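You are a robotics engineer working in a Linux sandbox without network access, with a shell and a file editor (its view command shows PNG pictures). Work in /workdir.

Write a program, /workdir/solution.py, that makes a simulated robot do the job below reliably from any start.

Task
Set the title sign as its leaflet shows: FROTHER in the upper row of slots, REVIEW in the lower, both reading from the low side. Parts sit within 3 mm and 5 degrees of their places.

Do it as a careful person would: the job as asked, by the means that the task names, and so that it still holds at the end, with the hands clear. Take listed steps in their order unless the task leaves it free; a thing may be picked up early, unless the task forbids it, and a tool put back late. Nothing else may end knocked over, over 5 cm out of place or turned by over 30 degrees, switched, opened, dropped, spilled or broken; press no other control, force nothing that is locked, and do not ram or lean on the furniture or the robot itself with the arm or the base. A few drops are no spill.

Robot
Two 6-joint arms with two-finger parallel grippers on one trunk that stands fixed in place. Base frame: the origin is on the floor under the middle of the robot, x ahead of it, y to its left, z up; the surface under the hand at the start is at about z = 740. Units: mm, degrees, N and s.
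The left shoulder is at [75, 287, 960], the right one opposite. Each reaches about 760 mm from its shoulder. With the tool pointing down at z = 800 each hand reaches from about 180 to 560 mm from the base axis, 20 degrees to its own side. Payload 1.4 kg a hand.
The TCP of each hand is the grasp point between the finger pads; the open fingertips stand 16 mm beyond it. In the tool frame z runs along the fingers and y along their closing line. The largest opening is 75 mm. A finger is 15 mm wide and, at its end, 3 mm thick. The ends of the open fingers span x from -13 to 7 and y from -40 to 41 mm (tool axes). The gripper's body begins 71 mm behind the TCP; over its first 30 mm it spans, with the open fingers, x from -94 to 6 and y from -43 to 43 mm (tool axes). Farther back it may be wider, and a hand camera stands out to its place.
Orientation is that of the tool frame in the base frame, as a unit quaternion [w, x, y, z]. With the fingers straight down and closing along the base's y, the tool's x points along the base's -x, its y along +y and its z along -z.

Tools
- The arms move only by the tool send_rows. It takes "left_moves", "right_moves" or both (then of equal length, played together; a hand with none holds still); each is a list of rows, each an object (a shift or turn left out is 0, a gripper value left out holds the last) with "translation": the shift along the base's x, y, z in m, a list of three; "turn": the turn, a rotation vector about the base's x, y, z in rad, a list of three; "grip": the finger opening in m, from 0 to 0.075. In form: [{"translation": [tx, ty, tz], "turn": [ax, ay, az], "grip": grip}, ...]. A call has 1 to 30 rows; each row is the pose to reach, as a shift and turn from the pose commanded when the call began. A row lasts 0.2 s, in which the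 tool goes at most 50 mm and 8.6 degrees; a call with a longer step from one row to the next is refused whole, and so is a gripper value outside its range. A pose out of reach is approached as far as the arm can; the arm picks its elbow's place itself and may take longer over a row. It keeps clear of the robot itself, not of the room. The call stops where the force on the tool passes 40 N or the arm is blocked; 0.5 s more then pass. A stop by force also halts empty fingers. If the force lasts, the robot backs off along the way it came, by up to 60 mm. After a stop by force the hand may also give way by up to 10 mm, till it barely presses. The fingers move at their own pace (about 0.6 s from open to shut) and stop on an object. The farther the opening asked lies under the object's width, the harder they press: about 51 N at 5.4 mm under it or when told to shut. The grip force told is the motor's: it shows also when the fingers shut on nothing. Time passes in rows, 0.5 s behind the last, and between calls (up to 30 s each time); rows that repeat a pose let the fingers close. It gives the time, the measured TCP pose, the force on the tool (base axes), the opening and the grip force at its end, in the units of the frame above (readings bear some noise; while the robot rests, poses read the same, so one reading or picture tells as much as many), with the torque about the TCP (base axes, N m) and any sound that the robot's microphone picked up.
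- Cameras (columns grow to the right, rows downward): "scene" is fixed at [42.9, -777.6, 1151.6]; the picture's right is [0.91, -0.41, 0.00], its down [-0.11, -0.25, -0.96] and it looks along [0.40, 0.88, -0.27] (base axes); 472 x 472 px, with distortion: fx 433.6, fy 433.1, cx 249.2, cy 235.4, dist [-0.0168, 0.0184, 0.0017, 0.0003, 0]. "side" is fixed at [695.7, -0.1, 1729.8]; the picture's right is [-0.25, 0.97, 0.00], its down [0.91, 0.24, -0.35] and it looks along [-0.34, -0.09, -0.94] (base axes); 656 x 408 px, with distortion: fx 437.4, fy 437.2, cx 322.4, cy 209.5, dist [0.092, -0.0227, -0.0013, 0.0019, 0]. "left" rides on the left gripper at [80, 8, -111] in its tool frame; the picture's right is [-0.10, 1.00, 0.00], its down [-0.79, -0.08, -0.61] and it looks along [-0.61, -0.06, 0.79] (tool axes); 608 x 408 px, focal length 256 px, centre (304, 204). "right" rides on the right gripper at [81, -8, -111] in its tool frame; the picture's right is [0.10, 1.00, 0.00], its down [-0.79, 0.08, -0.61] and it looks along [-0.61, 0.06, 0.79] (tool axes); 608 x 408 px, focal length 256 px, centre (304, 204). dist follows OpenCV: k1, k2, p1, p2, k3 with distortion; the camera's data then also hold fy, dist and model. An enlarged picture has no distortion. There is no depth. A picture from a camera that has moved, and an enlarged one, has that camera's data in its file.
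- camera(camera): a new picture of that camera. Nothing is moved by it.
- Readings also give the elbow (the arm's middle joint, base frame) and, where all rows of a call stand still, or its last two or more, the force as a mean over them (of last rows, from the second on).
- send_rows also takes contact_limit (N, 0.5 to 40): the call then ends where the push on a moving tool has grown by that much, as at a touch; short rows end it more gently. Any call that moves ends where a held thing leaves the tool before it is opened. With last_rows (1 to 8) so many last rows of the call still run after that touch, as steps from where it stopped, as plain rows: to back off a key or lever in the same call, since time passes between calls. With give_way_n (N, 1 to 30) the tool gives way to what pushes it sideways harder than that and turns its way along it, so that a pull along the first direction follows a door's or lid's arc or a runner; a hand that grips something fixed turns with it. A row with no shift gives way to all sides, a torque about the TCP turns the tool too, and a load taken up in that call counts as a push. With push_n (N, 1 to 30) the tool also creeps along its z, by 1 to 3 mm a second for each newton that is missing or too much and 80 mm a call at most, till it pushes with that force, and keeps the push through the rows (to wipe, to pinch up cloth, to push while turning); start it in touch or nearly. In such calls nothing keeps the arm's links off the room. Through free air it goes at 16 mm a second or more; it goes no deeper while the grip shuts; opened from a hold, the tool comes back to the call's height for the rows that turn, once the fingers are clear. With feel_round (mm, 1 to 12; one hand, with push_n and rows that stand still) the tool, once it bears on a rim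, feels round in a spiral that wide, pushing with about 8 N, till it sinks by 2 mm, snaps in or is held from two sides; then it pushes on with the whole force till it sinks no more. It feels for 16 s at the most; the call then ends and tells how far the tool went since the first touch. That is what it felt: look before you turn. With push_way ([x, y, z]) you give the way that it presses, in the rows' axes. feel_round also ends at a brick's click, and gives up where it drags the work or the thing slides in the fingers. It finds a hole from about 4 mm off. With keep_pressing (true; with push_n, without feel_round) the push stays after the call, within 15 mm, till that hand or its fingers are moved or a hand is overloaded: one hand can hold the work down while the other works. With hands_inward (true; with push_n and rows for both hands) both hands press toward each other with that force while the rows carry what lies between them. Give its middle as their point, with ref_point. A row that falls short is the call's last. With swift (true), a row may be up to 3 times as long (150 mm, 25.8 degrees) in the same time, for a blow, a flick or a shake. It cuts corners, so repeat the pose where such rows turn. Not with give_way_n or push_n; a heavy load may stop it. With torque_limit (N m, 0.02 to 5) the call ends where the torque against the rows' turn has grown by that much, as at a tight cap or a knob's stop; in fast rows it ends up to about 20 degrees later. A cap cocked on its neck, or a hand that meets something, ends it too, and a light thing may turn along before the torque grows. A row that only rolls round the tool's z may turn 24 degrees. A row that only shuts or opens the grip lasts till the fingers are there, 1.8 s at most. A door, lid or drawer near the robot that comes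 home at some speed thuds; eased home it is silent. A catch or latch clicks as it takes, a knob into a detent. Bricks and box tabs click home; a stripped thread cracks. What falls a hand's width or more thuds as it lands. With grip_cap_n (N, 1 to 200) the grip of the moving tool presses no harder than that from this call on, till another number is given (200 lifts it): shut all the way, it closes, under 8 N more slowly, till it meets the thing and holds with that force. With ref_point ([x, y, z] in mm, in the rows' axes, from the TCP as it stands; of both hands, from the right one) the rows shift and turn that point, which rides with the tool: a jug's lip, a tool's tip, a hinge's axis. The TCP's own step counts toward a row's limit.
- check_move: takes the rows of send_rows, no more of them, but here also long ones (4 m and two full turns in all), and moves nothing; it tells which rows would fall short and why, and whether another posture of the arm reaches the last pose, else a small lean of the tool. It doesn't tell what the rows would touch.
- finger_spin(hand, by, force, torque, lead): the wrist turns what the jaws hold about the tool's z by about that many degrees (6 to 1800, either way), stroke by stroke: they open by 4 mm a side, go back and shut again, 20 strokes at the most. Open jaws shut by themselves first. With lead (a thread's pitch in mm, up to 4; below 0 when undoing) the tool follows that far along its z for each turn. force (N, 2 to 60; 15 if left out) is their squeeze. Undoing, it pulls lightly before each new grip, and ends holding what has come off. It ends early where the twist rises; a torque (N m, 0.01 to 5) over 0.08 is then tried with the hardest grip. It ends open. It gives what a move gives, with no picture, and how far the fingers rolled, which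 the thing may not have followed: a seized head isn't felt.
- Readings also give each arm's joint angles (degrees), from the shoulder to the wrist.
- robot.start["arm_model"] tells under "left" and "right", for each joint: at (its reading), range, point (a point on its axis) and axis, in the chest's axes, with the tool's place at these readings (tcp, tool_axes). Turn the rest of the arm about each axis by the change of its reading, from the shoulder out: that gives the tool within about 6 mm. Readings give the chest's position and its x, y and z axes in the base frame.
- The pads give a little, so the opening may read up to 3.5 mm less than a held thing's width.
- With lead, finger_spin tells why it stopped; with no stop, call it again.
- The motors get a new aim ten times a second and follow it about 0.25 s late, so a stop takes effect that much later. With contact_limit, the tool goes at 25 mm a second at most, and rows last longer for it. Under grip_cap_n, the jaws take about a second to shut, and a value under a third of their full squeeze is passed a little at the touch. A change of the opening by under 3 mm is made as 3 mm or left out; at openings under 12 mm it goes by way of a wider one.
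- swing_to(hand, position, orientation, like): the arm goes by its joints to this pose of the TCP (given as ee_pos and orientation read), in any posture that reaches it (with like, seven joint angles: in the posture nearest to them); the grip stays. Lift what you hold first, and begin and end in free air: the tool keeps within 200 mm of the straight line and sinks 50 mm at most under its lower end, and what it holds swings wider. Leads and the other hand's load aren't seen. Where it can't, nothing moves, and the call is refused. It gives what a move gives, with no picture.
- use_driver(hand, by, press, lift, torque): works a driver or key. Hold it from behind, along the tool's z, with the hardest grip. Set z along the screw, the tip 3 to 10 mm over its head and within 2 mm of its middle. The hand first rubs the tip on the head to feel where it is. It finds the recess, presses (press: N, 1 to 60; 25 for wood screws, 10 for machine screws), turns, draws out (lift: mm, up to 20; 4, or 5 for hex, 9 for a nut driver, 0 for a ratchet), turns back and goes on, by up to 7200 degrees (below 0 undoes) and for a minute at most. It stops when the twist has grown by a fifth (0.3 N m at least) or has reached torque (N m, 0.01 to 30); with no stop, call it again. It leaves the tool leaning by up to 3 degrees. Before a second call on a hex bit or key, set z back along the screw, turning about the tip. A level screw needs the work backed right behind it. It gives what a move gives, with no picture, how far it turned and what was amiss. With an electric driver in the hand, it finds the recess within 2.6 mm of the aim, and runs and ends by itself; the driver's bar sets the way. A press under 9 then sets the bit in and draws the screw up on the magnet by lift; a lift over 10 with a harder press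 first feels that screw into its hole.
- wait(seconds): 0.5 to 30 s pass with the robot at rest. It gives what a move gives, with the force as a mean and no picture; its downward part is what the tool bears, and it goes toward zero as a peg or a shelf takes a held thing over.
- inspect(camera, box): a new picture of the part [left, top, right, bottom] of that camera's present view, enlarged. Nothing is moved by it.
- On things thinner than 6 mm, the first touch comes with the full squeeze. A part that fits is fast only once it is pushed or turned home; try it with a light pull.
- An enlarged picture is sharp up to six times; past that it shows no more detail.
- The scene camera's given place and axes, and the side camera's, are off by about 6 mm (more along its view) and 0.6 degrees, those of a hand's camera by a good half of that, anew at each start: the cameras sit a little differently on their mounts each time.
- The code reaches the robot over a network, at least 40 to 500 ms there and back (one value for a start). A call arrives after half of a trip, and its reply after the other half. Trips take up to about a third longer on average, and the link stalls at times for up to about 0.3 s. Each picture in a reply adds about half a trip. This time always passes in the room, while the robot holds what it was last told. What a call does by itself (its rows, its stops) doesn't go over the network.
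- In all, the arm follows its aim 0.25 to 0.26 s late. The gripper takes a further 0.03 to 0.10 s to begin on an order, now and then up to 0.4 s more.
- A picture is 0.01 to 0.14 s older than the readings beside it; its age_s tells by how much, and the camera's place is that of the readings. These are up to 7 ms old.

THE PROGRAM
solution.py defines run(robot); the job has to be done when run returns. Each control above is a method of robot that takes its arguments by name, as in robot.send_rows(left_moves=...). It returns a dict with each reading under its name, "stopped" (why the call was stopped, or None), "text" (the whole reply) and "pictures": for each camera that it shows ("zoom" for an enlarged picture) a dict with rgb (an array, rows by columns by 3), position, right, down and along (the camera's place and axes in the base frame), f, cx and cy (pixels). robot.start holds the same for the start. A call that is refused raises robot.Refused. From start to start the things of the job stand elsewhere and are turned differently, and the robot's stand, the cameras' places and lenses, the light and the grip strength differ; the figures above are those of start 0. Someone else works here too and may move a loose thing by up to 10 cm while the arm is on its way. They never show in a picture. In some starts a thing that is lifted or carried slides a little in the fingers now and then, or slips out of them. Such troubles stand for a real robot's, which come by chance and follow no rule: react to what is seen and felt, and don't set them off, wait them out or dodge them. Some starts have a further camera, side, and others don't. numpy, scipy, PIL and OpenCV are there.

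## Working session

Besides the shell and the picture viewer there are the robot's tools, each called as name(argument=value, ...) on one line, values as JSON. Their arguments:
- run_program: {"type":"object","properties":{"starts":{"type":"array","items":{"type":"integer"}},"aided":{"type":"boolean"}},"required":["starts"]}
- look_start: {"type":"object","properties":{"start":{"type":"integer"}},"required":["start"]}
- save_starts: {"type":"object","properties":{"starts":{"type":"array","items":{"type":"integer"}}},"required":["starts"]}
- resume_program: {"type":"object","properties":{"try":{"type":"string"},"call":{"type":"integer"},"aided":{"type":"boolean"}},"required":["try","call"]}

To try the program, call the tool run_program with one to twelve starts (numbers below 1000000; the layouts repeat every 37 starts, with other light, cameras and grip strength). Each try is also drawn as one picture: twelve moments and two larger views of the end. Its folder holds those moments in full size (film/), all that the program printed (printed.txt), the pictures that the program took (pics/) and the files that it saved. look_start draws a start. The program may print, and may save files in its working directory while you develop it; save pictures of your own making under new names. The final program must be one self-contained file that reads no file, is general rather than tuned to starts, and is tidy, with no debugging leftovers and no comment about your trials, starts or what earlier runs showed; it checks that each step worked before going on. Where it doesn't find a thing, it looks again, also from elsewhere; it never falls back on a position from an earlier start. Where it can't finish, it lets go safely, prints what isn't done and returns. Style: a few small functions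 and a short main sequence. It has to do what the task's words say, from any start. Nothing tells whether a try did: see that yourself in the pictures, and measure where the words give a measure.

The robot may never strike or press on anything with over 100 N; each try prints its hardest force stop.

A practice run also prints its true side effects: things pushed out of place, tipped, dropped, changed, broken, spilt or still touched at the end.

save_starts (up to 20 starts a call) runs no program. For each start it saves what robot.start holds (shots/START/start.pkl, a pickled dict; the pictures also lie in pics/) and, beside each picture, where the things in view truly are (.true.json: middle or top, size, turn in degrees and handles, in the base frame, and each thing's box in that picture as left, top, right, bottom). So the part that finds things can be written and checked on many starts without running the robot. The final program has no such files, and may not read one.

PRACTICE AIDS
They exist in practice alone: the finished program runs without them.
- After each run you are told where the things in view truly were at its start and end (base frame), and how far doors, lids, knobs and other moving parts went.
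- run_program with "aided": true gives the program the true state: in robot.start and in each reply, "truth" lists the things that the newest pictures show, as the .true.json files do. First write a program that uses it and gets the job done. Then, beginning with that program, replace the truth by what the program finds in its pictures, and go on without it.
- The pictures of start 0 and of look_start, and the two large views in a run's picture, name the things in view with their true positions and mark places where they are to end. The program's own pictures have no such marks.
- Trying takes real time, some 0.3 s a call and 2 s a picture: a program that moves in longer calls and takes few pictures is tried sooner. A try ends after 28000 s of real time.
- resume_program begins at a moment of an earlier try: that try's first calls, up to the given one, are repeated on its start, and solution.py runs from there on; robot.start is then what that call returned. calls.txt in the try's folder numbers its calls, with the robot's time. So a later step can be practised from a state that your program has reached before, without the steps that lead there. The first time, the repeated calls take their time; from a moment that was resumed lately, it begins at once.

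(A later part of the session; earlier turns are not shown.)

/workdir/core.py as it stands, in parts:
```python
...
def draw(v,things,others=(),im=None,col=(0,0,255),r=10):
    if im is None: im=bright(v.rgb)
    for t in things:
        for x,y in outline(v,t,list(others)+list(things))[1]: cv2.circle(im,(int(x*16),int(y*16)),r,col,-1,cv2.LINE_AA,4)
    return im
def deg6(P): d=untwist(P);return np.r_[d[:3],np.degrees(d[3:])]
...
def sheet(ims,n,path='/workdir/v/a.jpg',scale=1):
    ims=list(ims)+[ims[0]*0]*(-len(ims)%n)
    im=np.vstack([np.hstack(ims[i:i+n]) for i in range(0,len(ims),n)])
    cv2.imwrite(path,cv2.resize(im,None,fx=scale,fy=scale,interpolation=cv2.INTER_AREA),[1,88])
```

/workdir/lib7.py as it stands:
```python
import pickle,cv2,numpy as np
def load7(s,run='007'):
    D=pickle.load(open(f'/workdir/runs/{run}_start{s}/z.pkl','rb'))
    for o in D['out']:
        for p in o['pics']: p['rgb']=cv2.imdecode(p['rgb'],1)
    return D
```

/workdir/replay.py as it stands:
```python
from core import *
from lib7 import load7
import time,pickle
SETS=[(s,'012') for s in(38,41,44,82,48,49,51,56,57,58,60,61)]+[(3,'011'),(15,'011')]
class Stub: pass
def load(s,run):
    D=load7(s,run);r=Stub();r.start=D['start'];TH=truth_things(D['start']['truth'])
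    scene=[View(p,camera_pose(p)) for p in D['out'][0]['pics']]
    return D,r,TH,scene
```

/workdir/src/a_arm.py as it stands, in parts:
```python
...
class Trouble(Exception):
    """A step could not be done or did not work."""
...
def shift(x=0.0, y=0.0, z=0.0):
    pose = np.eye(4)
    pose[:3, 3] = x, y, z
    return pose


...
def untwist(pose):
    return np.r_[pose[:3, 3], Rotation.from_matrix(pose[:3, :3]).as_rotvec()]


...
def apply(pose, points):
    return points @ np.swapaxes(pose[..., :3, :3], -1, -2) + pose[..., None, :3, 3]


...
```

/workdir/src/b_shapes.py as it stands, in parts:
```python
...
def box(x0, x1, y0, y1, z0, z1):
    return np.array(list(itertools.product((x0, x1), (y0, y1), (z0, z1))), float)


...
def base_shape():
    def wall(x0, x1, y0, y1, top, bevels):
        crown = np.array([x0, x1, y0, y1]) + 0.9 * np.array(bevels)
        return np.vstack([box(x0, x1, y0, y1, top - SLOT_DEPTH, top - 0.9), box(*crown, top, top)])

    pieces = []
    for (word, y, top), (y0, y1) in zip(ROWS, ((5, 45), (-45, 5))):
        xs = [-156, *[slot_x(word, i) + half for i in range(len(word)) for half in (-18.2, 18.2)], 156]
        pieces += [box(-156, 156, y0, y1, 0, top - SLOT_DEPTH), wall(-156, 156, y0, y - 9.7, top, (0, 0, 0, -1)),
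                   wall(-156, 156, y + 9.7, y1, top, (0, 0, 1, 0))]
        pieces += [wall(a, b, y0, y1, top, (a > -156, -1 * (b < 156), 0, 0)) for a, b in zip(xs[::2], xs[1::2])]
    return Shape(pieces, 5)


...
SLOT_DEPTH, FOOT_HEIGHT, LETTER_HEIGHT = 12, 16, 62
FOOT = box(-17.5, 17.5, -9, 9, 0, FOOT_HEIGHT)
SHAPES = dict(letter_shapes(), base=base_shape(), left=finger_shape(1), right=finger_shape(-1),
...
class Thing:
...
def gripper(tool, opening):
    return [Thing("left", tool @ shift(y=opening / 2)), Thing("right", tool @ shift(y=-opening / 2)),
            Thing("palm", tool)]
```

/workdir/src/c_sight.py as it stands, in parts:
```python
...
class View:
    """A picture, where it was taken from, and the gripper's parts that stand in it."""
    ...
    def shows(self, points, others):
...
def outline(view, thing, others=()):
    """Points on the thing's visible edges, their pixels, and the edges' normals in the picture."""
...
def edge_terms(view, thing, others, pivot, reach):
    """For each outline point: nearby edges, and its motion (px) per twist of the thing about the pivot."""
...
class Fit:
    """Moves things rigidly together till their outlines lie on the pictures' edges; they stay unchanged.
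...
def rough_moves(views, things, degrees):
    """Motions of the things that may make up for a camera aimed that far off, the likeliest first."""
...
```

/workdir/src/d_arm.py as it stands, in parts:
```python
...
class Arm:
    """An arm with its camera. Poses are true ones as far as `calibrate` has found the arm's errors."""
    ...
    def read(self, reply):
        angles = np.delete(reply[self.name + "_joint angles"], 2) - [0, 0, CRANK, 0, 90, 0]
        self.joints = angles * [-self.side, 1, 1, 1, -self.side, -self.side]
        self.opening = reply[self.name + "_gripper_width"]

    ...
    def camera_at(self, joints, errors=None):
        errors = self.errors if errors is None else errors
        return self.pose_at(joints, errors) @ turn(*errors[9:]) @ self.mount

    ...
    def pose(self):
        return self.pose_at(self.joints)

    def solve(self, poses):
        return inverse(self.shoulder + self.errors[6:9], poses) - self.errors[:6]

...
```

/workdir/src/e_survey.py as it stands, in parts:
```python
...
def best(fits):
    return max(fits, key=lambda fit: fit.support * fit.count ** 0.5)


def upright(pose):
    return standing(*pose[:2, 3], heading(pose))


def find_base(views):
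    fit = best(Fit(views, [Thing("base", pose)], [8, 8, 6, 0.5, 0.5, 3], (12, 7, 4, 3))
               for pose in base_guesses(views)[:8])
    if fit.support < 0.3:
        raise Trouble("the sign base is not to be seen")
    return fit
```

```bash
cd /workdir && sed -i 's/base_guesses(views)\[:8\]/base_guesses(views)[:16]/' src/e_survey.py && cat >> src/e_survey.py <<'E'


class Stop:
    """The views that an arm took from one posture."""

    def __init__(self, arm, views):
        self.arm, self.joints, self.views = arm, arm.joints, views

    def put(self, camera):
        for view in self.views:
            view.pose = camera


def calibrate(arm, stops, things, rough=False):
    """Fits the arm's errors so that its camera sees the things where they stand."""
    anchor, sightings = things[0].pose, []
    for stop in stops:
        stop.put(arm.camera_at(stop.joints))
        if rough:
            fit = best(Fit(stop.views, [Thing("base", move @ anchor)], [20, 20, 20, 4, 4, 4])
                       for move in rough_moves(stop.views, things, 10)[:4])
        else:
            fit = Fit(stop.views, things, [5, 5, 5, 1, 1, 1], (10, 6, 4, 3))
        if fit.support > 0.45 and fit.count > 200:
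            doubt = inv(fit.certainty + 1e-6 * np.eye(6)) + np.diag([1.5, 1.5, 1.5, 0.004, 0.004, 0.004]) ** 2
            sightings.append((stop.joints, inv(stop.views[0].pose) @ fit.pose, np.linalg.cholesky(inv(doubt)).T))
    if len(sightings) < 3:
        raise Trouble(f"the {arm.name} camera doesn't find the sign base")
    usual = np.array([1, 1.2, 1, 3, 3, 3, 20, 15, 4, 0.3, 0.3, 0.3])

    def misfit(scaled):
        return np.concatenate([weigh @ untwist(inv(anchor) @ arm.camera_at(joints, scaled * usual) @ seen)
                               for joints, seen, weigh in sightings] + [scaled])

    start = least_squares(misfit, arm.errors / usual, loss="soft_l1").x
    arm.errors = least_squares(misfit, start, loss="cauchy", f_scale=2).x * usual
    for stop in stops:
        stop.put(arm.camera_at(stop.joints))


def find_fingers(arm, view):
    """Corrects the camera's place on the hand by where it sees the open fingers."""
    hand = gripper(view.pose @ inv(arm.mount), arm.opening)
    view.hand = []
    fit = Fit([view], [Thing("palm", hand[2].pose)] * 0 + hand[:2], [3, 3, 4, 0.3, 0.3, 0.3], (30, 15, 8, 4, 3), hand)
    if fit.support > 0.35:
        arm.mount = inv(fit.move @ hand[2].pose) @ view.pose
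    return fit.support > 0.35
E
sed -i 's/\[Thing("palm", hand\[2\].pose)\] \* 0 + hand\[:2\]/hand[:2]/' src/e_survey.py
cat >> replay.py <<'E'
def arms_and_stops(D,r):
    arms=[Arm(r,n) for n in('left','right')];stops=[]
    for a in arms:
        for o in D['out']:
            if o.get('name')!=a.name: continue
            a.joints,a.opening=o['q'],o['w'];cam=a.camera_at(a.joints)
            V=[View(p,cam,gripper(cam@inv(a.mount),a.opening)) for p in o['pics']]
            if o['tag']=='fingers':
                if not find_fingers(a,V[0]): print('no fingers')
            else: stops.append(Stop(a,V))
    return arms,stops
E
cat > t18.py <<'E'
from replay import *
C={}
for s,run in SETS:
    D,r,TH,scene=load(s,run);t=time.time()
    f=find_base(scene);base=Thing('base',upright(f.pose));arms,stops=arms_and_stops(D,r)
    W=base.pose@inv(TH[0].pose);TW=[Thing(x.name,W@x.pose) for x in TH]
    for a in arms:
        S=[x for x in stops if x.arm is a]
        calibrate(a,S,[base],True);calibrate(a,S,[base])
        F=[Fit(x.views,TW[1:],[5,5,5,1,1,1],(10,6,4,3),TW) for x in S]
        E=np.array([[norm((apply(g.move,l.pose[None,:3,3])-l.pose[:3,3])) for l in TW[1:] if any(v.shows(l.pose[None,:3,3],[])[0] for v in x.views)] +[0] for g,x in zip(F,S)],object)
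        print(s,a.name[0],a.errors.round(1),np.array([max(e) for e in E]).round(1),'%.2f'%min(g.support for g in F),'%.0fs'%(time.time()-t))
    C[s]=(base.pose,f.pose,[a.errors for a in arms])
pickle.dump(C,open('cal12.pkl','wb'))
E
export OMP_NUM_THREADS=1; python3 t18.py
```

```text
38 l [-0.2  0.3  0.   1.8  0.  -1.5  4.7 -2.7  2.7 -0.   0.4  0. ] [3.2 5.  2.5 1.6 3.2 1.4 1. ] 0.58 8s
38 r [-0.1  0.2 -0.3  0.9  0.1  1.8  0.6 -6.7  1.8  0.4 -0.2  0. ] [2.3 6.1 2.4 2.5 2.8 3.  1.8] 0.62 13s
41 l [  0.3   0.4  -0.6  -4.    1.7  -0.7 -17.9   7.9   1.3   0.1   0.9   0. ] [4.3 8.  2.9 2.1 4.9 3.7 2.1] 0.63 6s
41 r [-0.3  0.7 -1.1  0.1  1.  -1.8 -3.8  9.8  2.2  0.2 -0.1  0. ] [1.7 4.8 2.7 3.3 2.2 2.4 2.8] 0.65 9s
44 l [-0.7  0.3  0.2  3.4 -2.5  3.5  9.1  2.5  0.6 -0.  -0.6  0. ] [4.8 6.4 3.5 3.5 2.8 1.6 2.2] 0.57 6s
44 r [-0.2  0.2 -0.3  1.4 -0.2  1.5 -1.8  6.4  1.1  0.1 -0.1  0. ] [2.3 4.2 2.2 2.6 3.5 3.6 2.7] 0.65 8s
82 l [  0.1   0.4  -0.3  -2.    0.3   2.4 -11.8  -8.3   4.    0.2   0.3   0. ] [3.6 4.5 3.  3.4 3.4 2.8 2.6] 0.65 6s
82 r [-0.2  0.5 -0.7 -0.7  0.5 -0.2 -7.4 -4.6  2.7  0.1 -0.   0. ] [1.6 4.6 3.7 3.8 4.4 3.1 2.4] 0.64 8s
48 l [-0.6  0.7 -0.3  0.4 -2.2  4.6 -0.2  4.2  4.2 -0.   0.7  0. ] [2.7 4.3 2.3 2.5 2.8 2.6 1.9] 0.56 6s
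48 r [ 0.8  0.8 -0.7  3.9  1.5 -2.3 15.2 10.7  1.8 -0.1  0.2  0. ] [2.4 4.4 4.  3.2 2.8 2.7 1.9] 0.60 9s
49 l [ 0.9  0.3 -0.1  1.3  1.   1.9 22.9 15.9  3.5 -0.   0.7  0. ] [4.7 6.7 2.9 2.1 3.5 1.9 2.9] 0.61 6s
49 r [ 0.9  0.5 -1.  -1.7  1.8 -4.2 12.8 20.5  2.3  0.1 -0.2 -0. ] [2.7 4.8 3.  3.2 3.1 3.4 2.8] 0.68 9s
51 l [-0.6  0.4 -0.1  1.2 -0.5  0.2 11.5 13.3  4.2  0.2  0.5  0. ] [3.2 5.  3.4 3.1 3.3 2.3 2.5] 0.62 5s
51 r [-1.1  0.3 -0.5 -2.1 -2.3 -4.1 -7.7 13.7  2.4  0.   0.5 -0. ] [3.6 5.8 3.3 2.8 3.8 2.  3.2] 0.61 10s
56 l [  0.3   0.5  -0.5  -0.9  -1.    4.8  -0.4 -16.9   5.2  -0.    0.4   0.1] [4.3 6.6 4.5 3.3 3.2 1.7 1.4] 0.65 9s
56 r [  0.9   0.5  -0.5   1.5   0.8   3.8  16.8 -14.7   2.8   0.3  -0.3   0. ] [3.9 6.4 3.9 3.3 2.3 2.  3.6] 0.62 12s
57 l [ -0.1   0.5  -1.2  -3.9   0.7   3.4 -18.9  -2.9   5.2   0.1   0.8   0.1] [ 3.7  5.8  4.6  4.3  5.3 13.1  5.5] 0.27 8s
57 r [ 0.5  0.2 -0.4 -0.6  2.7  1.7 -3.2 -2.1  2.6 -0.7  0.1 -0. ] [3.8 5.1 2.3 2.8 2.7 3.1 1.8] 0.63 12s
58 l [ 0.6  0.5 -0.3 -1.1  3.3  0.3 -6.5  2.   2.9  0.1  0.4  0. ] [3.8 5.  3.4 3.9 2.5 2.1 3.6] 0.64 8s
58 r [ -0.6   0.4  -0.9  -2.3  -1.5   0.3 -15.7  -5.7   2.5  -0.2   0.2   0. ] [4.6 6.3 4.1 2.6 3.9 3.1 3.5] 0.62 12s
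no fingers
60 l [ 0.8  0.5  0.1  1.1  2.2 -3.4 19.7  3.4  3.1 -0.1 -0.1 -0. ] [4.3 7.6 3.2 2.8 4.  2.3 2. ] 0.55 8s
60 r [-0.6 -0.1 -0.5 -1.1 -0.4 -2.2 17.7 12.9 -0.9 -0.2 -0.1 -0. ] [7.6 7.3 3.7 3.5 9.2 3.3 3.9] 0.57 13s
61 l [ 0.   0.2 -0.4 -0.9  0.3 -2.4  0.3  1.6  3.1 -0.  -0.5 -0. ] [2.8 3.6 1.7 3.3 2.7 1.7 2.8] 0.57 7s
61 r [ 0.4  0.4 -0.2  2.1  2.8  3.1 10.8  2.1  2.5 -0.   0.2  0. ] [3.2 3.4 2.7 3.6 2.9 1.6 1.6] 0.58 10s
3 l [ 0.1  0.4 -0.1 -0.1  1.5  4.   4.6 -3.   4.   0.2  0.4  0.1] [4.3 5.6 4.  1.9 2.6 2.1 3.4] 0.66 6s
3 r [-0.7  0.5 -0.3  3.8  0.6  1.  15.7 -1.3  0.4  0.2 -0.2  0. ] [3.  5.6 3.4 2.9 2.6 3.1 3.1] 0.64 8s
15 l [ 0.2  0.5 -0.8 -0.3  0.5  1.4  1.4 -3.8  4.7  0.2  0.1  0.1] [4.4 7.  5.1 3.5 4.4 3.7 4.4] 0.61 5s
15 r [ 0.1  0.6 -1.2 -1.8  1.6  2.7 -6.3 -1.8  4.4 -0.1 -0.   0. ] [4.  6.3 4.  5.6 6.  4.7 0. ] 0.59 7s
```

```bash
cd /workdir && cat > t19.py <<'E'
from replay import *
C=pickle.load(open('cal12.pkl','rb'))
keys={};H=np.zeros((200,200));g=np.zeros(200);cnt=np.zeros(200)
def key(name,ax,v):
    sg=1
    if name=='base':
        if ax==0:
            if abs(v)>155: k=('base','xend');sg=np.sign(v)
            else: return None
        else: k=('base','xyz'[ax],round(float(v),1))
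    else:
        if ax==2 and round(v,1) in(0,16,62,54,24): k=('let','z',round(float(v)))
        elif ax<2 and round(abs(v),1) in((17.5,16),(9,6))[ax]: k=('let','xy'[ax],round(abs(float(v)),1));sg=np.sign(v)
        else: return None
    return keys.setdefault(k,len(keys)),sg
for s,run in SETS[:9]:
    D,r,TH,scene=load(s,run);arms,stops=arms_and_stops(D,r);W=C[s][0]@inv(TH[0].pose);TW=[Thing(x.name,W@x.pose) for x in TH]
    for a,e in zip(arms,C[s][2]): a.errors=e
    for st in stops:
        st.put(st.arm.camera_at(st.joints));f=Fit(st.views,TW,[5,5,5,1,1,1],(10,6,4,3,3))
        if f.support<.55: continue
        st.put(inv(f.move)@st.views[0].pose);A=[];B=[];R=[];Wt=[]
        for v in st.views:
            for t in TW:
                off,stg,mot=edge_terms(v,t,TW,TW[0].pose,3)
                if not len(off): continue
                pts=apply(inv(t.pose),outline(v,t,TW)[0]);pull=mot[:,:3]@(inv(t.pose)@TW[0].pose)[:3,:3].T
                j=(stg*np.exp(-.5*(off/1.5)**2)).argmax(1);n=np.arange(len(j));o=off[n,j];w=stg[n,j]**2*np.exp(-.5*(o/1.5)**2)
                Bm=np.zeros((len(o),200))
                for i in np.flatnonzero(w>.1):
                    for ax in range(3):
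                        if abs(pull[i,ax])>1e-3:
                            k=key(t.name,ax,pts[i,ax])
                            if k: Bm[i,k[0]]+=pull[i,ax]*k[1];cnt[k[0]]+=1
                A.append(mot);B.append(Bm);R.append(o);Wt.append(w*(w>.1))
        A,B,R,Wt=map(np.concatenate,(A,B,R,Wt));AW=A.T*Wt;K=inv(AW@A);BA=(AW@B).T
        H+=(B.T*Wt)@B-BA@K@BA.T;g+=(B.T*Wt)@R-BA@K@AW@R
P=np.eye(200)*3;P[keys['let','z',0],keys['let','z',0]]=1e6
d=np.linalg.solve(H+P,g)
for k in sorted(keys,key=str):
    if cnt[keys[k]]>150: print(k,int(cnt[keys[k]]),'%.2f'%d[keys[k]])
E
export OMP_NUM_THREADS=1; time python3 t19.py
```

```text
('base', 'xend') 9257 -0.09
('base', 'y', -17.3) 3768 0.15
('base', 'y', -36.7) 2577 -0.26
('base', 'y', -37.6) 1393 0.48
('base', 'y', -45.0) 12441 0.09
('base', 'y', 14.4) 2233 0.90
('base', 'y', 15.3) 3031 -0.09
('base', 'y', 34.7) 4582 0.08
('base', 'y', 35.6) 600 -0.51
('base', 'y', 45.0) 9758 -0.07
('base', 'y', 5.0) 9241 -0.01
('base', 'z', 0.0) 6646 1.31
('base', 'z', 21.1) 9687 -0.29
('base', 'z', 22.0) 11143 -0.48
('base', 'z', 81.1) 11950 -0.24
('base', 'z', 82.0) 20084 -0.50
('let', 'x', 16.0) 36301 0.06
('let', 'x', 17.5) 33830 -0.13
('let', 'y', 6.0) 118631 0.08
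('let', 'y', 9.0) 48900 -0.11
('let', 'z', 0) 20729 0.01
('let', 'z', 16) 28724 -0.24
('let', 'z', 24) 4908 -0.25
('let', 'z', 54) 6614 -0.19
('let', 'z', 62) 32849 -0.15
real	0m49.282s
user	0m48.243s
sys	0m0.748s
```

```bash
cd /workdir && cat > t20.py <<'E'
from replay import *
ims=[]
for s,run in SETS:
    D=load7(s,run);r=Stub();r.start=D['start'];line=[]
    for o in D['out']:
        if o['tag']!='fingers': continue
        a=Arm(r,o['name']);G=gripper(np.eye(4),o['w']);v=View(o['pics'][0],a.mount)
        f=Fit([v],G[:2],[3,3,4,.3,.3,.3],(30,15,8,4,3),G);line.append('%.2f %s'%(f.support,deg6(f.move)[:3]))
        if f.support<.42: ims.append(draw(v,[Thing(t.name,f.move@t.pose) for t in G]))
    print(s,*line)
sheet(ims[:4],2)
E
export OMP_NUM_THREADS=1; python3 t20.py
```

```text
38 0.56 [ 4.68  1.39 -3.01] 0.54 [  5.73  -2.81 -10.41]
41 0.64 [ 3.7  -0.76 -3.52] 0.50 [-1.45 -1.55 -0.25]
44 0.49 [-0.57  0.88 -0.01] 0.55 [ 2.45 -1.89 -2.86]
82 0.63 [-1.17 -2.23  0.17] 0.56 [ 6.63 -3.13 -5.73]
48 0.57 [ 2.9   4.38 -7.09] 0.50 [-5.62 -0.06  3.01]
49 0.59 [ 1.05 -1.41 -1.64] 0.55 [ 0.45  2.89 -0.7 ]
51 0.56 [ 0.03 -1.12  3.2 ] 0.53 [-1.27 -0.81 -3.06]
56 0.59 [-2.67 -0.32 -2.03] 0.55 [ 3.43 -0.39 -7.42]
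57 0.59 [ 0.23 -4.3  -2.11] 0.50 [-4.27  0.84  3.65]
58 0.62 [-0.59 -0.51 -1.9 ] 0.58 [ 1.64  0.76 -2.11]
60 0.46 [ 0.25 -0.53 -1.13] 0.27 [  6.49   0.52 -13.46]
61 0.55 [-5.63 -4.57  2.45] 0.51 [-2.78  3.22  0.14]
3 0.52 [1.34 0.37 0.8 ] 0.46 [-2.78 -0.45  1.51]
15 0.58 [ 1.01 -0.21 -3.96] 0.52 [0.38 1.3  0.09]
```

View /workdir/v/a.jpg

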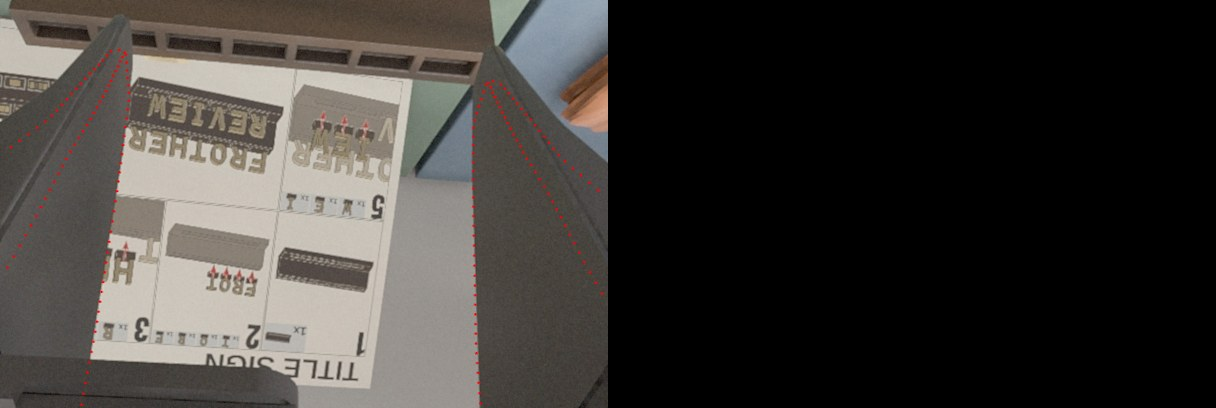

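```bash
cd /workdir && python3 - <<'E'
s=open('src/b_shapes.py').read()
s=s.replace("box(-156, 156, y0, y1, 0, top - SLOT_DEPTH)","box(-156, 156, y0, y1, 1.7, top - SLOT_DEPTH)")
s=s.replace("FOOT = box(-17.5, 17.5, -9, 9, 0, FOOT_HEIGHT)","FOOT = box(-17.5, 17.5, -9, 9, 0.3, FOOT_HEIGHT)")
open('src/b_shapes.py','w').write(s)
s=open('src/e_survey.py').read()
s=s[:s.index('def find_fingers')]+'''def find_fingers(arm, view):
    """Corrects the camera's place on the hand by where it sees the open fingers."""
    tool, view.hand = view.pose @ inv(arm.mount), []
    hands = [gripper(tool @ shift(x, 0, z), arm.opening) for x in (-5, 0, 5) for z in (-8, -2, 4)]
    fit = best(Fit([view], hand[:2], [3, 3, 4, 0.3, 0.3, 0.3], (16, 10, 6, 4, 3), hand) for hand in hands)
    if fit.support > 0.38:
        arm.mount = inv(fit.pose @ shift(y=-arm.opening / 2)) @ view.pose
    return fit.support > 0.38
'''
open('src/e_survey.py','w').write(s)
E
export OMP_NUM_THREADS=1; python3 t18.py | cut -c1-150
```

```text
38 l [-0.1  0.2  0.1  1.7  0.  -1.4  3.5 -1.4  1.7 -0.   0.3  0. ] [3.  4.7 2.  1.2 3.1 1.4 1.1] 0.58 8s
38 r [ 0.   0.1 -0.2  0.9  0.2  1.7 -0.1 -5.5  0.8  0.4 -0.3  0. ] [1.5 5.5 1.8 1.8 2.5 2.7 1.2] 0.63 11s
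41 l [  0.3   0.3  -0.5  -4.1   1.5  -0.7 -19.2   9.3   0.2   0.1   0.8   0. ] [3.6 7.5 2.3 2.  5.  3.4 1. ] 0.63 6s
41 r [-0.2  0.5 -0.9  0.   1.  -1.8 -4.9 10.   0.7  0.2 -0.2  0. ] [1.  4.3 1.5 2.6 1.1 1.  2. ] 0.66 9s
44 l [-0.8  0.2  0.3  3.4 -2.6  3.6  7.9  4.8 -0.4  0.2 -0.3  0.1] [3.8 5.5 2.5 3.7 2.2 1.7 1.3] 0.58 5s
44 r [ 0.   0.1 -0.2  1.3 -0.2  1.3 -2.4  7.3  0.5 -0.2  0.2  0. ] [1.8 3.5 1.6 2.3 2.7 2.6 2.2] 0.66 7s
82 l [ -0.    0.2  -0.1  -2.    0.2   2.5 -11.9  -9.3   1.9   0.2   0.2   0. ] [2.4 3.2 2.9 3.6 2.5 2.3 1.7] 0.65 7s
82 r [-0.3  0.3 -0.6 -0.7  0.5 -0.3 -9.1 -6.2  1.1  0.1 -0.1  0. ] [1.5 5.2 2.6 2.8 3.8 2.8 2.3] 0.65 11s
no fingers
48 l [-0.4  0.4  0.1  0.5 -2.2  4.9 -2.3 -2.3 -1.8  0.1  0.4  0.1] [5.2 6.8 2.3 3.1 2.6 2.4 4.2] 0.57 6s
48 r [ 1.   0.6 -0.6  3.8  1.5 -2.4 13.9 11.4  0.4 -0.1  0.1  0. ] [1.5 3.6 2.9 2.  2.4 2.3 1.7] 0.60 9s
49 l [ 0.4  0.1 -0.   1.2  0.8  1.9 18.5 11.   1.5  0.   0.4  0. ] [3.3 5.1 2.3 1.3 2.7 0.7 1.3] 0.62 5s
49 r [ 0.5  0.2 -1.  -1.2  2.  -4.6  6.3 20.3 -1.  -0.2  0.2  0. ] [1.5 2.  2.5 3.  3.9 3.7 3. ] 0.69 8s
51 l [-0.7  0.2 -0.   1.2 -0.6  0.2 11.1 11.5  2.3  0.1  0.4  0. ] [2.3 4.1 2.6 3.1 2.6 2.  2.6] 0.62 10s
51 r [-1.1  0.2 -0.4 -2.2 -2.3 -4.2 -8.5 11.7  1.  -0.   0.4 -0. ] [3.1 5.2 2.7 2.4 3.3 1.8 2.6] 0.62 15s
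56 l [  0.3   0.3  -0.4  -0.9  -1.    4.9   0.7 -14.9   2.8  -0.    0.3   0.1] [3.2 6.  3.8 2.4 2.3 0.9 1. ] 0.66 10s
56 r [  0.9   0.3  -0.4   1.5   0.8   3.7  17.6 -13.4   1.2   0.3  -0.3   0. ] [3.1 5.7 2.9 2.2 1.  1.9 3. ] 0.63 13s
no fingers
57 l [ -0.3   0.   -0.6  -4.3   0.7   3.4 -16.2  -1.9   1.3  -0.6   0.1  -0.1] [ 2.7  3.   3.   1.7  4.9 13.4  3. ] 0.27 6s
57 r [ 0.7  0.1 -0.2 -0.8  3.   1.8 -3.6 -5.1  1.  -0.8 -0.1  0. ] [1.3 3.  1.  1.9 1.5 1.7 0.6] 0.64 11s
58 l [ 0.6  0.3 -0.2 -1.2  3.2  0.3 -6.9  3.1  1.6  0.1  0.3  0. ] [2.9 4.  2.5 3.4 1.8 1.7 3. ] 0.66 5s
58 r [ -0.5   0.3  -0.7  -2.4  -1.5   0.3 -15.9  -4.9   1.2  -0.2   0.2   0. ] [3.8 5.8 3.9 2.1 3.6 2.7 3.3] 0.63 8s
60 l [ 0.7  0.4  0.2  1.1  2.1 -3.3 18.3  5.5  2.8  0.1  0.4 -0. ] [3.8 7.2 2.7 2.4 3.6 2.3 1.5] 0.56 5s
60 r [ 0.1  0.4 -0.6 -2.  -0.1 -2.   5.   0.8  1.9 -0.2  0.6 -0. ] [1.8 2.1 1.9 1.9 1.8 1.8 1.6] 0.57 7s
no fingers
61 l [-0.5  0.4 -0.3 -1.5  0.3 -2.8 -2.2 10.2  3.7 -0.4 -0.  -0.1] [3.  1.9 2.4 4.6 4.3 2.1 2.6] 0.58 5s
61 r [ 0.3  0.1 -0.   2.   2.9  3.1  7.9 -0.1  1.1 -0.   0.1  0. ] [2.5 2.5 1.5 2.3 2.  1.1 1.1] 0.59 7s
3 l [ 0.1  0.3 -0.  -0.1  1.4  4.1  4.4 -4.1  2.3  0.2  0.3  0.1] [3.7 5.  3.3 1.7 1.9 1.8 2.4] 0.67 5s
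3 r [-0.6  0.3 -0.2  3.7  0.7  1.  15.4 -2.7 -1.   0.2 -0.4  0. ] [1.7 4.7 2.3 1.7 1.9 2.5 2.1] 0.64 8s
15 l [ 0.3  0.3 -0.5 -0.5  0.2  1.3 -7.8  5.3  2.   0.3 -0.2  0. ] [2.2 4.2 3.8 3.2 3.  4.3 4.4] 0.61 5s
15 r [  1.    0.3  -0.8  -2.3   1.8   2.9 -10.3   2.6   1.5   0.   -0.5   0. ] [3.  5.  3.3 3.6 4.5 2.6 0. ] 0.60 7s
```

```bash
cd /workdir; ls; cat mk.sh; wc -l src/*; cat src/a_arm.py src/b_shapes.py
```

```text
__pycache__
cal.pkl
cal12.pkl
core.py
dev.py
fing.pkl
kin.py
letters.pkl
lib0.py
lib7.py
mk.sh
mounts.pkl
pics
plot.py
reg.pkl
replay.py
runs
shots
solution.py
src
start0
t1.py
t10.py
t11.py
t12.py
t13.py
t14.py
t15.py
t16.py
t17.py
t18.py
t19.py
t2.py
t20.py
t3.py
t4.py
t5.py
t6.py
t7.py
t8.py
t9.py
v
vis0.py
#!/bin/sh
# usage: mk.sh [dev parts]
cd /workdir/src && cat [a-z]_*.py "$@" > ../solution.py
  107 src/a_arm.py
  128 src/b_shapes.py
  146 src/c_sight.py
  110 src/d_arm.py
   18 src/dev_lag.py
   59 src/dev_survey.py
   41 src/dev_survey2.py
   89 src/e_survey.py
   67 src/f_plan.py
  765 total
"""Sets the title sign: FROTHER in the upper row of slots, REVIEW in the lower.

Poses are 4 x 4 matrices in mm. A letter's frame has x along its reading direction, y toward its
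back and z up from its sole; the sign base's frame is laid out the same way.
"""
import itertools

import cv2
import numpy as np
from numpy.linalg import inv, norm
from scipy import ndimage
from scipy.optimize import least_squares
from scipy.spatial import ConvexHull
from scipy.spatial.transform import Rotation

TABLE = 740.0
CORNER, CELLS = np.array([60.0, -600.0]), (1200, 780)  # the map of the table: its origin, its size in mm (y, x)


class Trouble(Exception):
    """A step could not be done or did not work."""


# ---------------------------------------------------------------- poses

def shift(x=0.0, y=0.0, z=0.0):
    pose = np.eye(4)
    pose[:3, 3] = x, y, z
    return pose


def twist(six):
    """The pose of a shift (mm) and a rotation vector (rad)."""
    pose = shift(*six[:3])
    pose[:3, :3] = cv2.Rodrigues(np.array(six[3:], float))[0]
    return pose


def untwist(pose):
    return np.r_[pose[:3, 3], Rotation.from_matrix(pose[:3, :3]).as_rotvec()]


def turn(x=0.0, y=0.0, z=0.0):
    return twist(np.radians([0, 0, 0, x, y, z]))


def standing(x, y, yaw):
    return shift(x, y, TABLE) @ turn(z=yaw)


def heading(pose):
    return np.degrees(np.arctan2(pose[1, 0], pose[0, 0]))


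def apply(pose, points):
    return points @ np.swapaxes(pose[..., :3, :3], -1, -2) + pose[..., None, :3, 3]


def blend(a, b, parts):
    """The poses on the straight way from a (left out) to b."""
    step = untwist(inv(a) @ b)
    return [a @ twist(step * (i + 1) / parts) for i in range(parts)]


def pointing(position, azimuth, tilt):
    """A tool pose that points `tilt` degrees off straight down, toward `azimuth`."""
    return shift(*position) @ turn(z=azimuth) @ turn(y=180 - tilt)


# ---------------------------------------------------------------- kinematics
# Joints, in degrees: pan, shoulder, elbow bend, wrist pitch, wrist yaw, roll.

UPPER_ARM, FOREARM, WRIST, CRANK, SHOULDER_OUT = 264.0, 252.2, 74.0, 13.76, 20.0
WRIST_TO_TCP = np.array([44.0, 0.0, 166.3])
LOWEST = np.array([-120, -45, 0, -88, -88, -118])
HIGHEST = np.array([120, 118, 150, 88, 88, 118])


def forward(shoulder, q):
    upper, fore, hand = np.radians(np.cumsum([q[1], q[2], q[3] + CRANK]))
    out, up = np.array([UPPER_ARM, FOREARM, WRIST]) @ [[np.sin(a), np.cos(a)] for a in (upper, fore, hand)]
    wrist = shift(*shoulder) @ turn(z=q[0]) @ shift(SHOULDER_OUT + out, 0, up)
    return wrist @ turn(y=np.degrees(hand)) @ turn(x=q[4]) @ turn(z=q[5]) @ shift(*WRIST_TO_TCP)


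def inverse(shoulder, poses):
    """Joints for one pose or a stack of them; the elbow bend is negative out of reach."""
    axes = poses[..., :3, :3]
    x, y, z = np.moveaxis(poses[..., :3, 3] - axes @ WRIST_TO_TCP - shoulder, -1, 0)
    pan = np.arctan2(y, x)
    cos, sin = np.cos(pan)[..., None], np.sin(pan)[..., None]
    out, across = cos * axes[..., 0, :] + sin * axes[..., 1, :], cos * axes[..., 1, :] - sin * axes[..., 0, :]
    hand = np.arctan2(out[..., 2], axes[..., 2, 2]) % (2 * np.pi)
    r, h = np.hypot(x, y) - SHOULDER_OUT - WRIST * np.sin(hand), z - WRIST * np.cos(hand)
    cos_bend = (r * r + h * h - UPPER_ARM ** 2 - FOREARM ** 2) / (2 * UPPER_ARM * FOREARM)
    bend = np.arccos(np.clip(cos_bend, -1, 1))
    upper = np.arctan2(r, h) - np.arctan2(FOREARM * np.sin(bend), UPPER_ARM + FOREARM * np.cos(bend))
    q = [pan, upper, bend - np.sqrt(2 * np.maximum(cos_bend - 1, 0)), hand - upper - bend - np.radians(CRANK),
         -np.arcsin(np.clip(across[..., 2], -1, 1)), np.arctan2(across[..., 0], across[..., 1])]
    return np.degrees(np.stack(q, -1))


def slack(q):
    """Degrees left before a joint's end, a straight elbow or a folded wrist."""
    keep_off = np.array([0, 0, 16, 0, 12, 0])
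    return np.minimum(q - LOWEST - keep_off, HIGHEST - keep_off - q).min(-1)



# ---------------------------------------------------------------- shapes

def box(x0, x1, y0, y1, z0, z1):
    return np.array(list(itertools.product((x0, x1), (y0, y1), (z0, z1))), float)


class Shape:
    """A union of convex pieces, with points `spacing` apart along its sharp edges."""

    def __init__(self, pieces, spacing):
        self.pieces, self.corners = pieces, np.vstack(pieces)
        self.middle = (self.corners.min(0) + self.corners.max(0)) / 2
        self.radius = norm(self.corners - self.middle, axis=1).max()
        hulls = [ConvexHull(piece) for piece in pieces]
        faces = [np.unique(hull.equations.round(5) + 0.0, axis=0) for hull in hulls]
        self.planes = np.array([np.resize(f, (max(map(len, faces)), 4)) for f in faces], np.float32)
        samples = []
        for hull in hulls:
            for (i, k), j in np.ndenumerate(hull.neighbors):
                one, other = hull.equations[[i, j], :3]
                if j > i and one @ other < 0.95:
                    a, b = hull.points[np.delete(hull.simplices[i], k)]
                    count = max(1, round(norm(b - a) / spacing))
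                    samples += [(a + (b - a) * (n + 0.5) / count, (b - a) / norm(b - a), one, other)
                                for n in range(count)]
        points, ways, one, other = np.array(samples).transpose(1, 0, 2)
        cos = (one * other).sum(1, keepdims=True)
        outer = np.all([self.gap(points + 0.05 * a - 0.2 * (b - cos * a) / np.sqrt(1 - cos * cos)) > 0
                        for a, b in ((one, other), (other, one))], axis=0)
        self.points, self.ways, self.faces = points[outer], ways[outer], np.array([one[outer], other[outer]])
        self.creases = (cos[outer, 0] < 0.8) & (self.faces[..., 2].min(0) < 0.5)

    def facing(self, eye):
        """Points and directions of the contours and creases that are turned toward the eye."""
        one, other = ((eye - self.points) * self.faces).sum(2) > 0
        chosen = (one != other) | one & self.creases
        return self.points[chosen], self.ways[chosen]

    def heights(self, points):
        heights = self.planes[..., :3].reshape(-1, 3) @ points.astype(np.float32).T
        return heights.reshape(*self.planes.shape[:2], -1) + self.planes[..., 3:]

    def gap(self, points):
        """How far each point lies outside (a lower bound; negative inside)."""
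        return self.heights(points).max(1).min(0)

    def hides(self, points, eye):
        ways = (eye - points) / norm(eye - points, axis=1, keepdims=True)
        hidden = norm(np.cross(self.middle - points, ways), axis=1) < self.radius
        if hidden.any():
            near, far = self.heights((points + 0.4 * ways)[hidden]), self.heights(eye[None])
            part = near / (near - far + 1e-9)
            enter = np.where(near > 0, np.where(far > 0, 2, part), 0).max(1)
            hidden[hidden] = (enter < np.where((near <= 0) & (far > 0), part, 1).min(1)).any(0)
        return hidden


def letter_shapes():
    def stroke(*corners):
        return np.array([[x, y, FOOT_HEIGHT + z] for x, z in corners for y in (-6, 6)], float)

    def bar(x0, x1, z0, z1):
        return stroke((x0, z0), (x1, z0), (x1, z1), (x0, z1))

    def slant(top, bottom, width, height=46):
        return stroke((top, height), (top + width, height), (bottom + width, 0), (bottom, 0))

    def bow(x, z, radius, first):
        angles = np.radians(np.arange(first, first + 181, 30))
        return [stroke(*[(x + r * np.cos(a), z + r * np.sin(a)) for a in pair for r in (radius, radius - 8)])
                for pair in zip(angles, angles[1:])]

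    def mirrored(*strokes):
        return [s * [side, 1, 1] for s in strokes for side in (1, -1)]

    stem, sole = bar(-16, -8, 0, 46), bar(-8, 16, 0, 8)
    f = [stem, bar(-8, 16, 38, 46), bar(-8, 11, 19, 27)]
    p = [stem, bar(-8, 2.5, 38, 46), bar(-8, 2.5, 19, 27), *bow(2.5, 32.5, 13.5, -90)]
    glyphs = dict(F=f, E=f + [sole], P=p, R=p + [slant(-3, 7, 9, 21)], L=[stem, sole],
                  T=[bar(-16, 16, 38, 46), bar(-4, 4, 0, 38)], H=mirrored(stem) + [bar(-8, 8, 19, 27)],
                  I=[bar(-10, 10, 0, 8), bar(-4, 4, 8, 38), bar(-10, 10, 38, 46)],
                  O=bow(0, 30, 16, 0) + bow(0, 16, 16, 180) + mirrored(bar(8, 16, 16, 30)),
                  V=mirrored(slant(-16, -4.4, 8.8)), W=mirrored(slant(-17.5, -11, 6.6), slant(-3.3, -11, 6.6, 34)))
    return {name: Shape([FOOT] + strokes, 2.5) for name, strokes in glyphs.items()}


def base_shape():
    def wall(x0, x1, y0, y1, top, bevels):
        crown = np.array([x0, x1, y0, y1]) + 0.9 * np.array(bevels)
        return np.vstack([box(x0, x1, y0, y1, top - SLOT_DEPTH, top - 0.9), box(*crown, top, top)])

    pieces = []
    for (word, y, top), (y0, y1) in zip(ROWS, ((5, 45), (-45, 5))):
        xs = [-156, *[slot_x(word, i) + half for i in range(len(word)) for half in (-18.2, 18.2)], 156]
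        pieces += [box(-156, 156, y0, y1, 1.7, top - SLOT_DEPTH), wall(-156, 156, y0, y - 9.7, top, (0, 0, 0, -1)),
                   wall(-156, 156, y + 9.7, y1, top, (0, 0, 1, 0))]
        pieces += [wall(a, b, y0, y1, top, (a > -156, -1 * (b < 156), 0, 0)) for a, b in zip(xs[::2], xs[1::2])]
    return Shape(pieces, 5)


def slot_x(word, index):
    return 43 * (index - (len(word) - 1) / 2)


def finger_shape(side):
    sections = [(-5.7, 5.6, 0.15, 2.7, 16), (-18, 6.2, 0.15, 5.4, 1), (-27.6, 6.6, 0.6, 7.2, -10),
                (-36.8, 7.4, 1.1, 10.6, -20), (-45, 8, 1.4, 18.4, -35), (-66, 11, 2, 29, -71)]
    rings = [box(x0, x1, side * y0, side * y1, z, z) for x0, x1, y0, y1, z in sections]
    return Shape([np.vstack(pair) for pair in zip(rings, rings[1:])], 2)


ROWS = [("FROTHER", 25, 82), ("REVIEW", -27, 22)]  # word, y of its slots, height of its step
SLOT_DEPTH, FOOT_HEIGHT, LETTER_HEIGHT = 12, 16, 62
FOOT = box(-17.5, 17.5, -9, 9, 0.3, FOOT_HEIGHT)
SHAPES = dict(letter_shapes(), base=base_shape(), left=finger_shape(1), right=finger_shape(-1),
              palm=Shape([box(-94, 12, -48, 48, -160, -71)], 10))


class Thing:
    def __init__(self, name, pose):
        self.name, self.shape, self.pose = name, SHAPES[name], pose


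def gripper(tool, opening):
    return [Thing("left", tool @ shift(y=opening / 2)), Thing("right", tool @ shift(y=-opening / 2)),
            Thing("palm", tool)]
```

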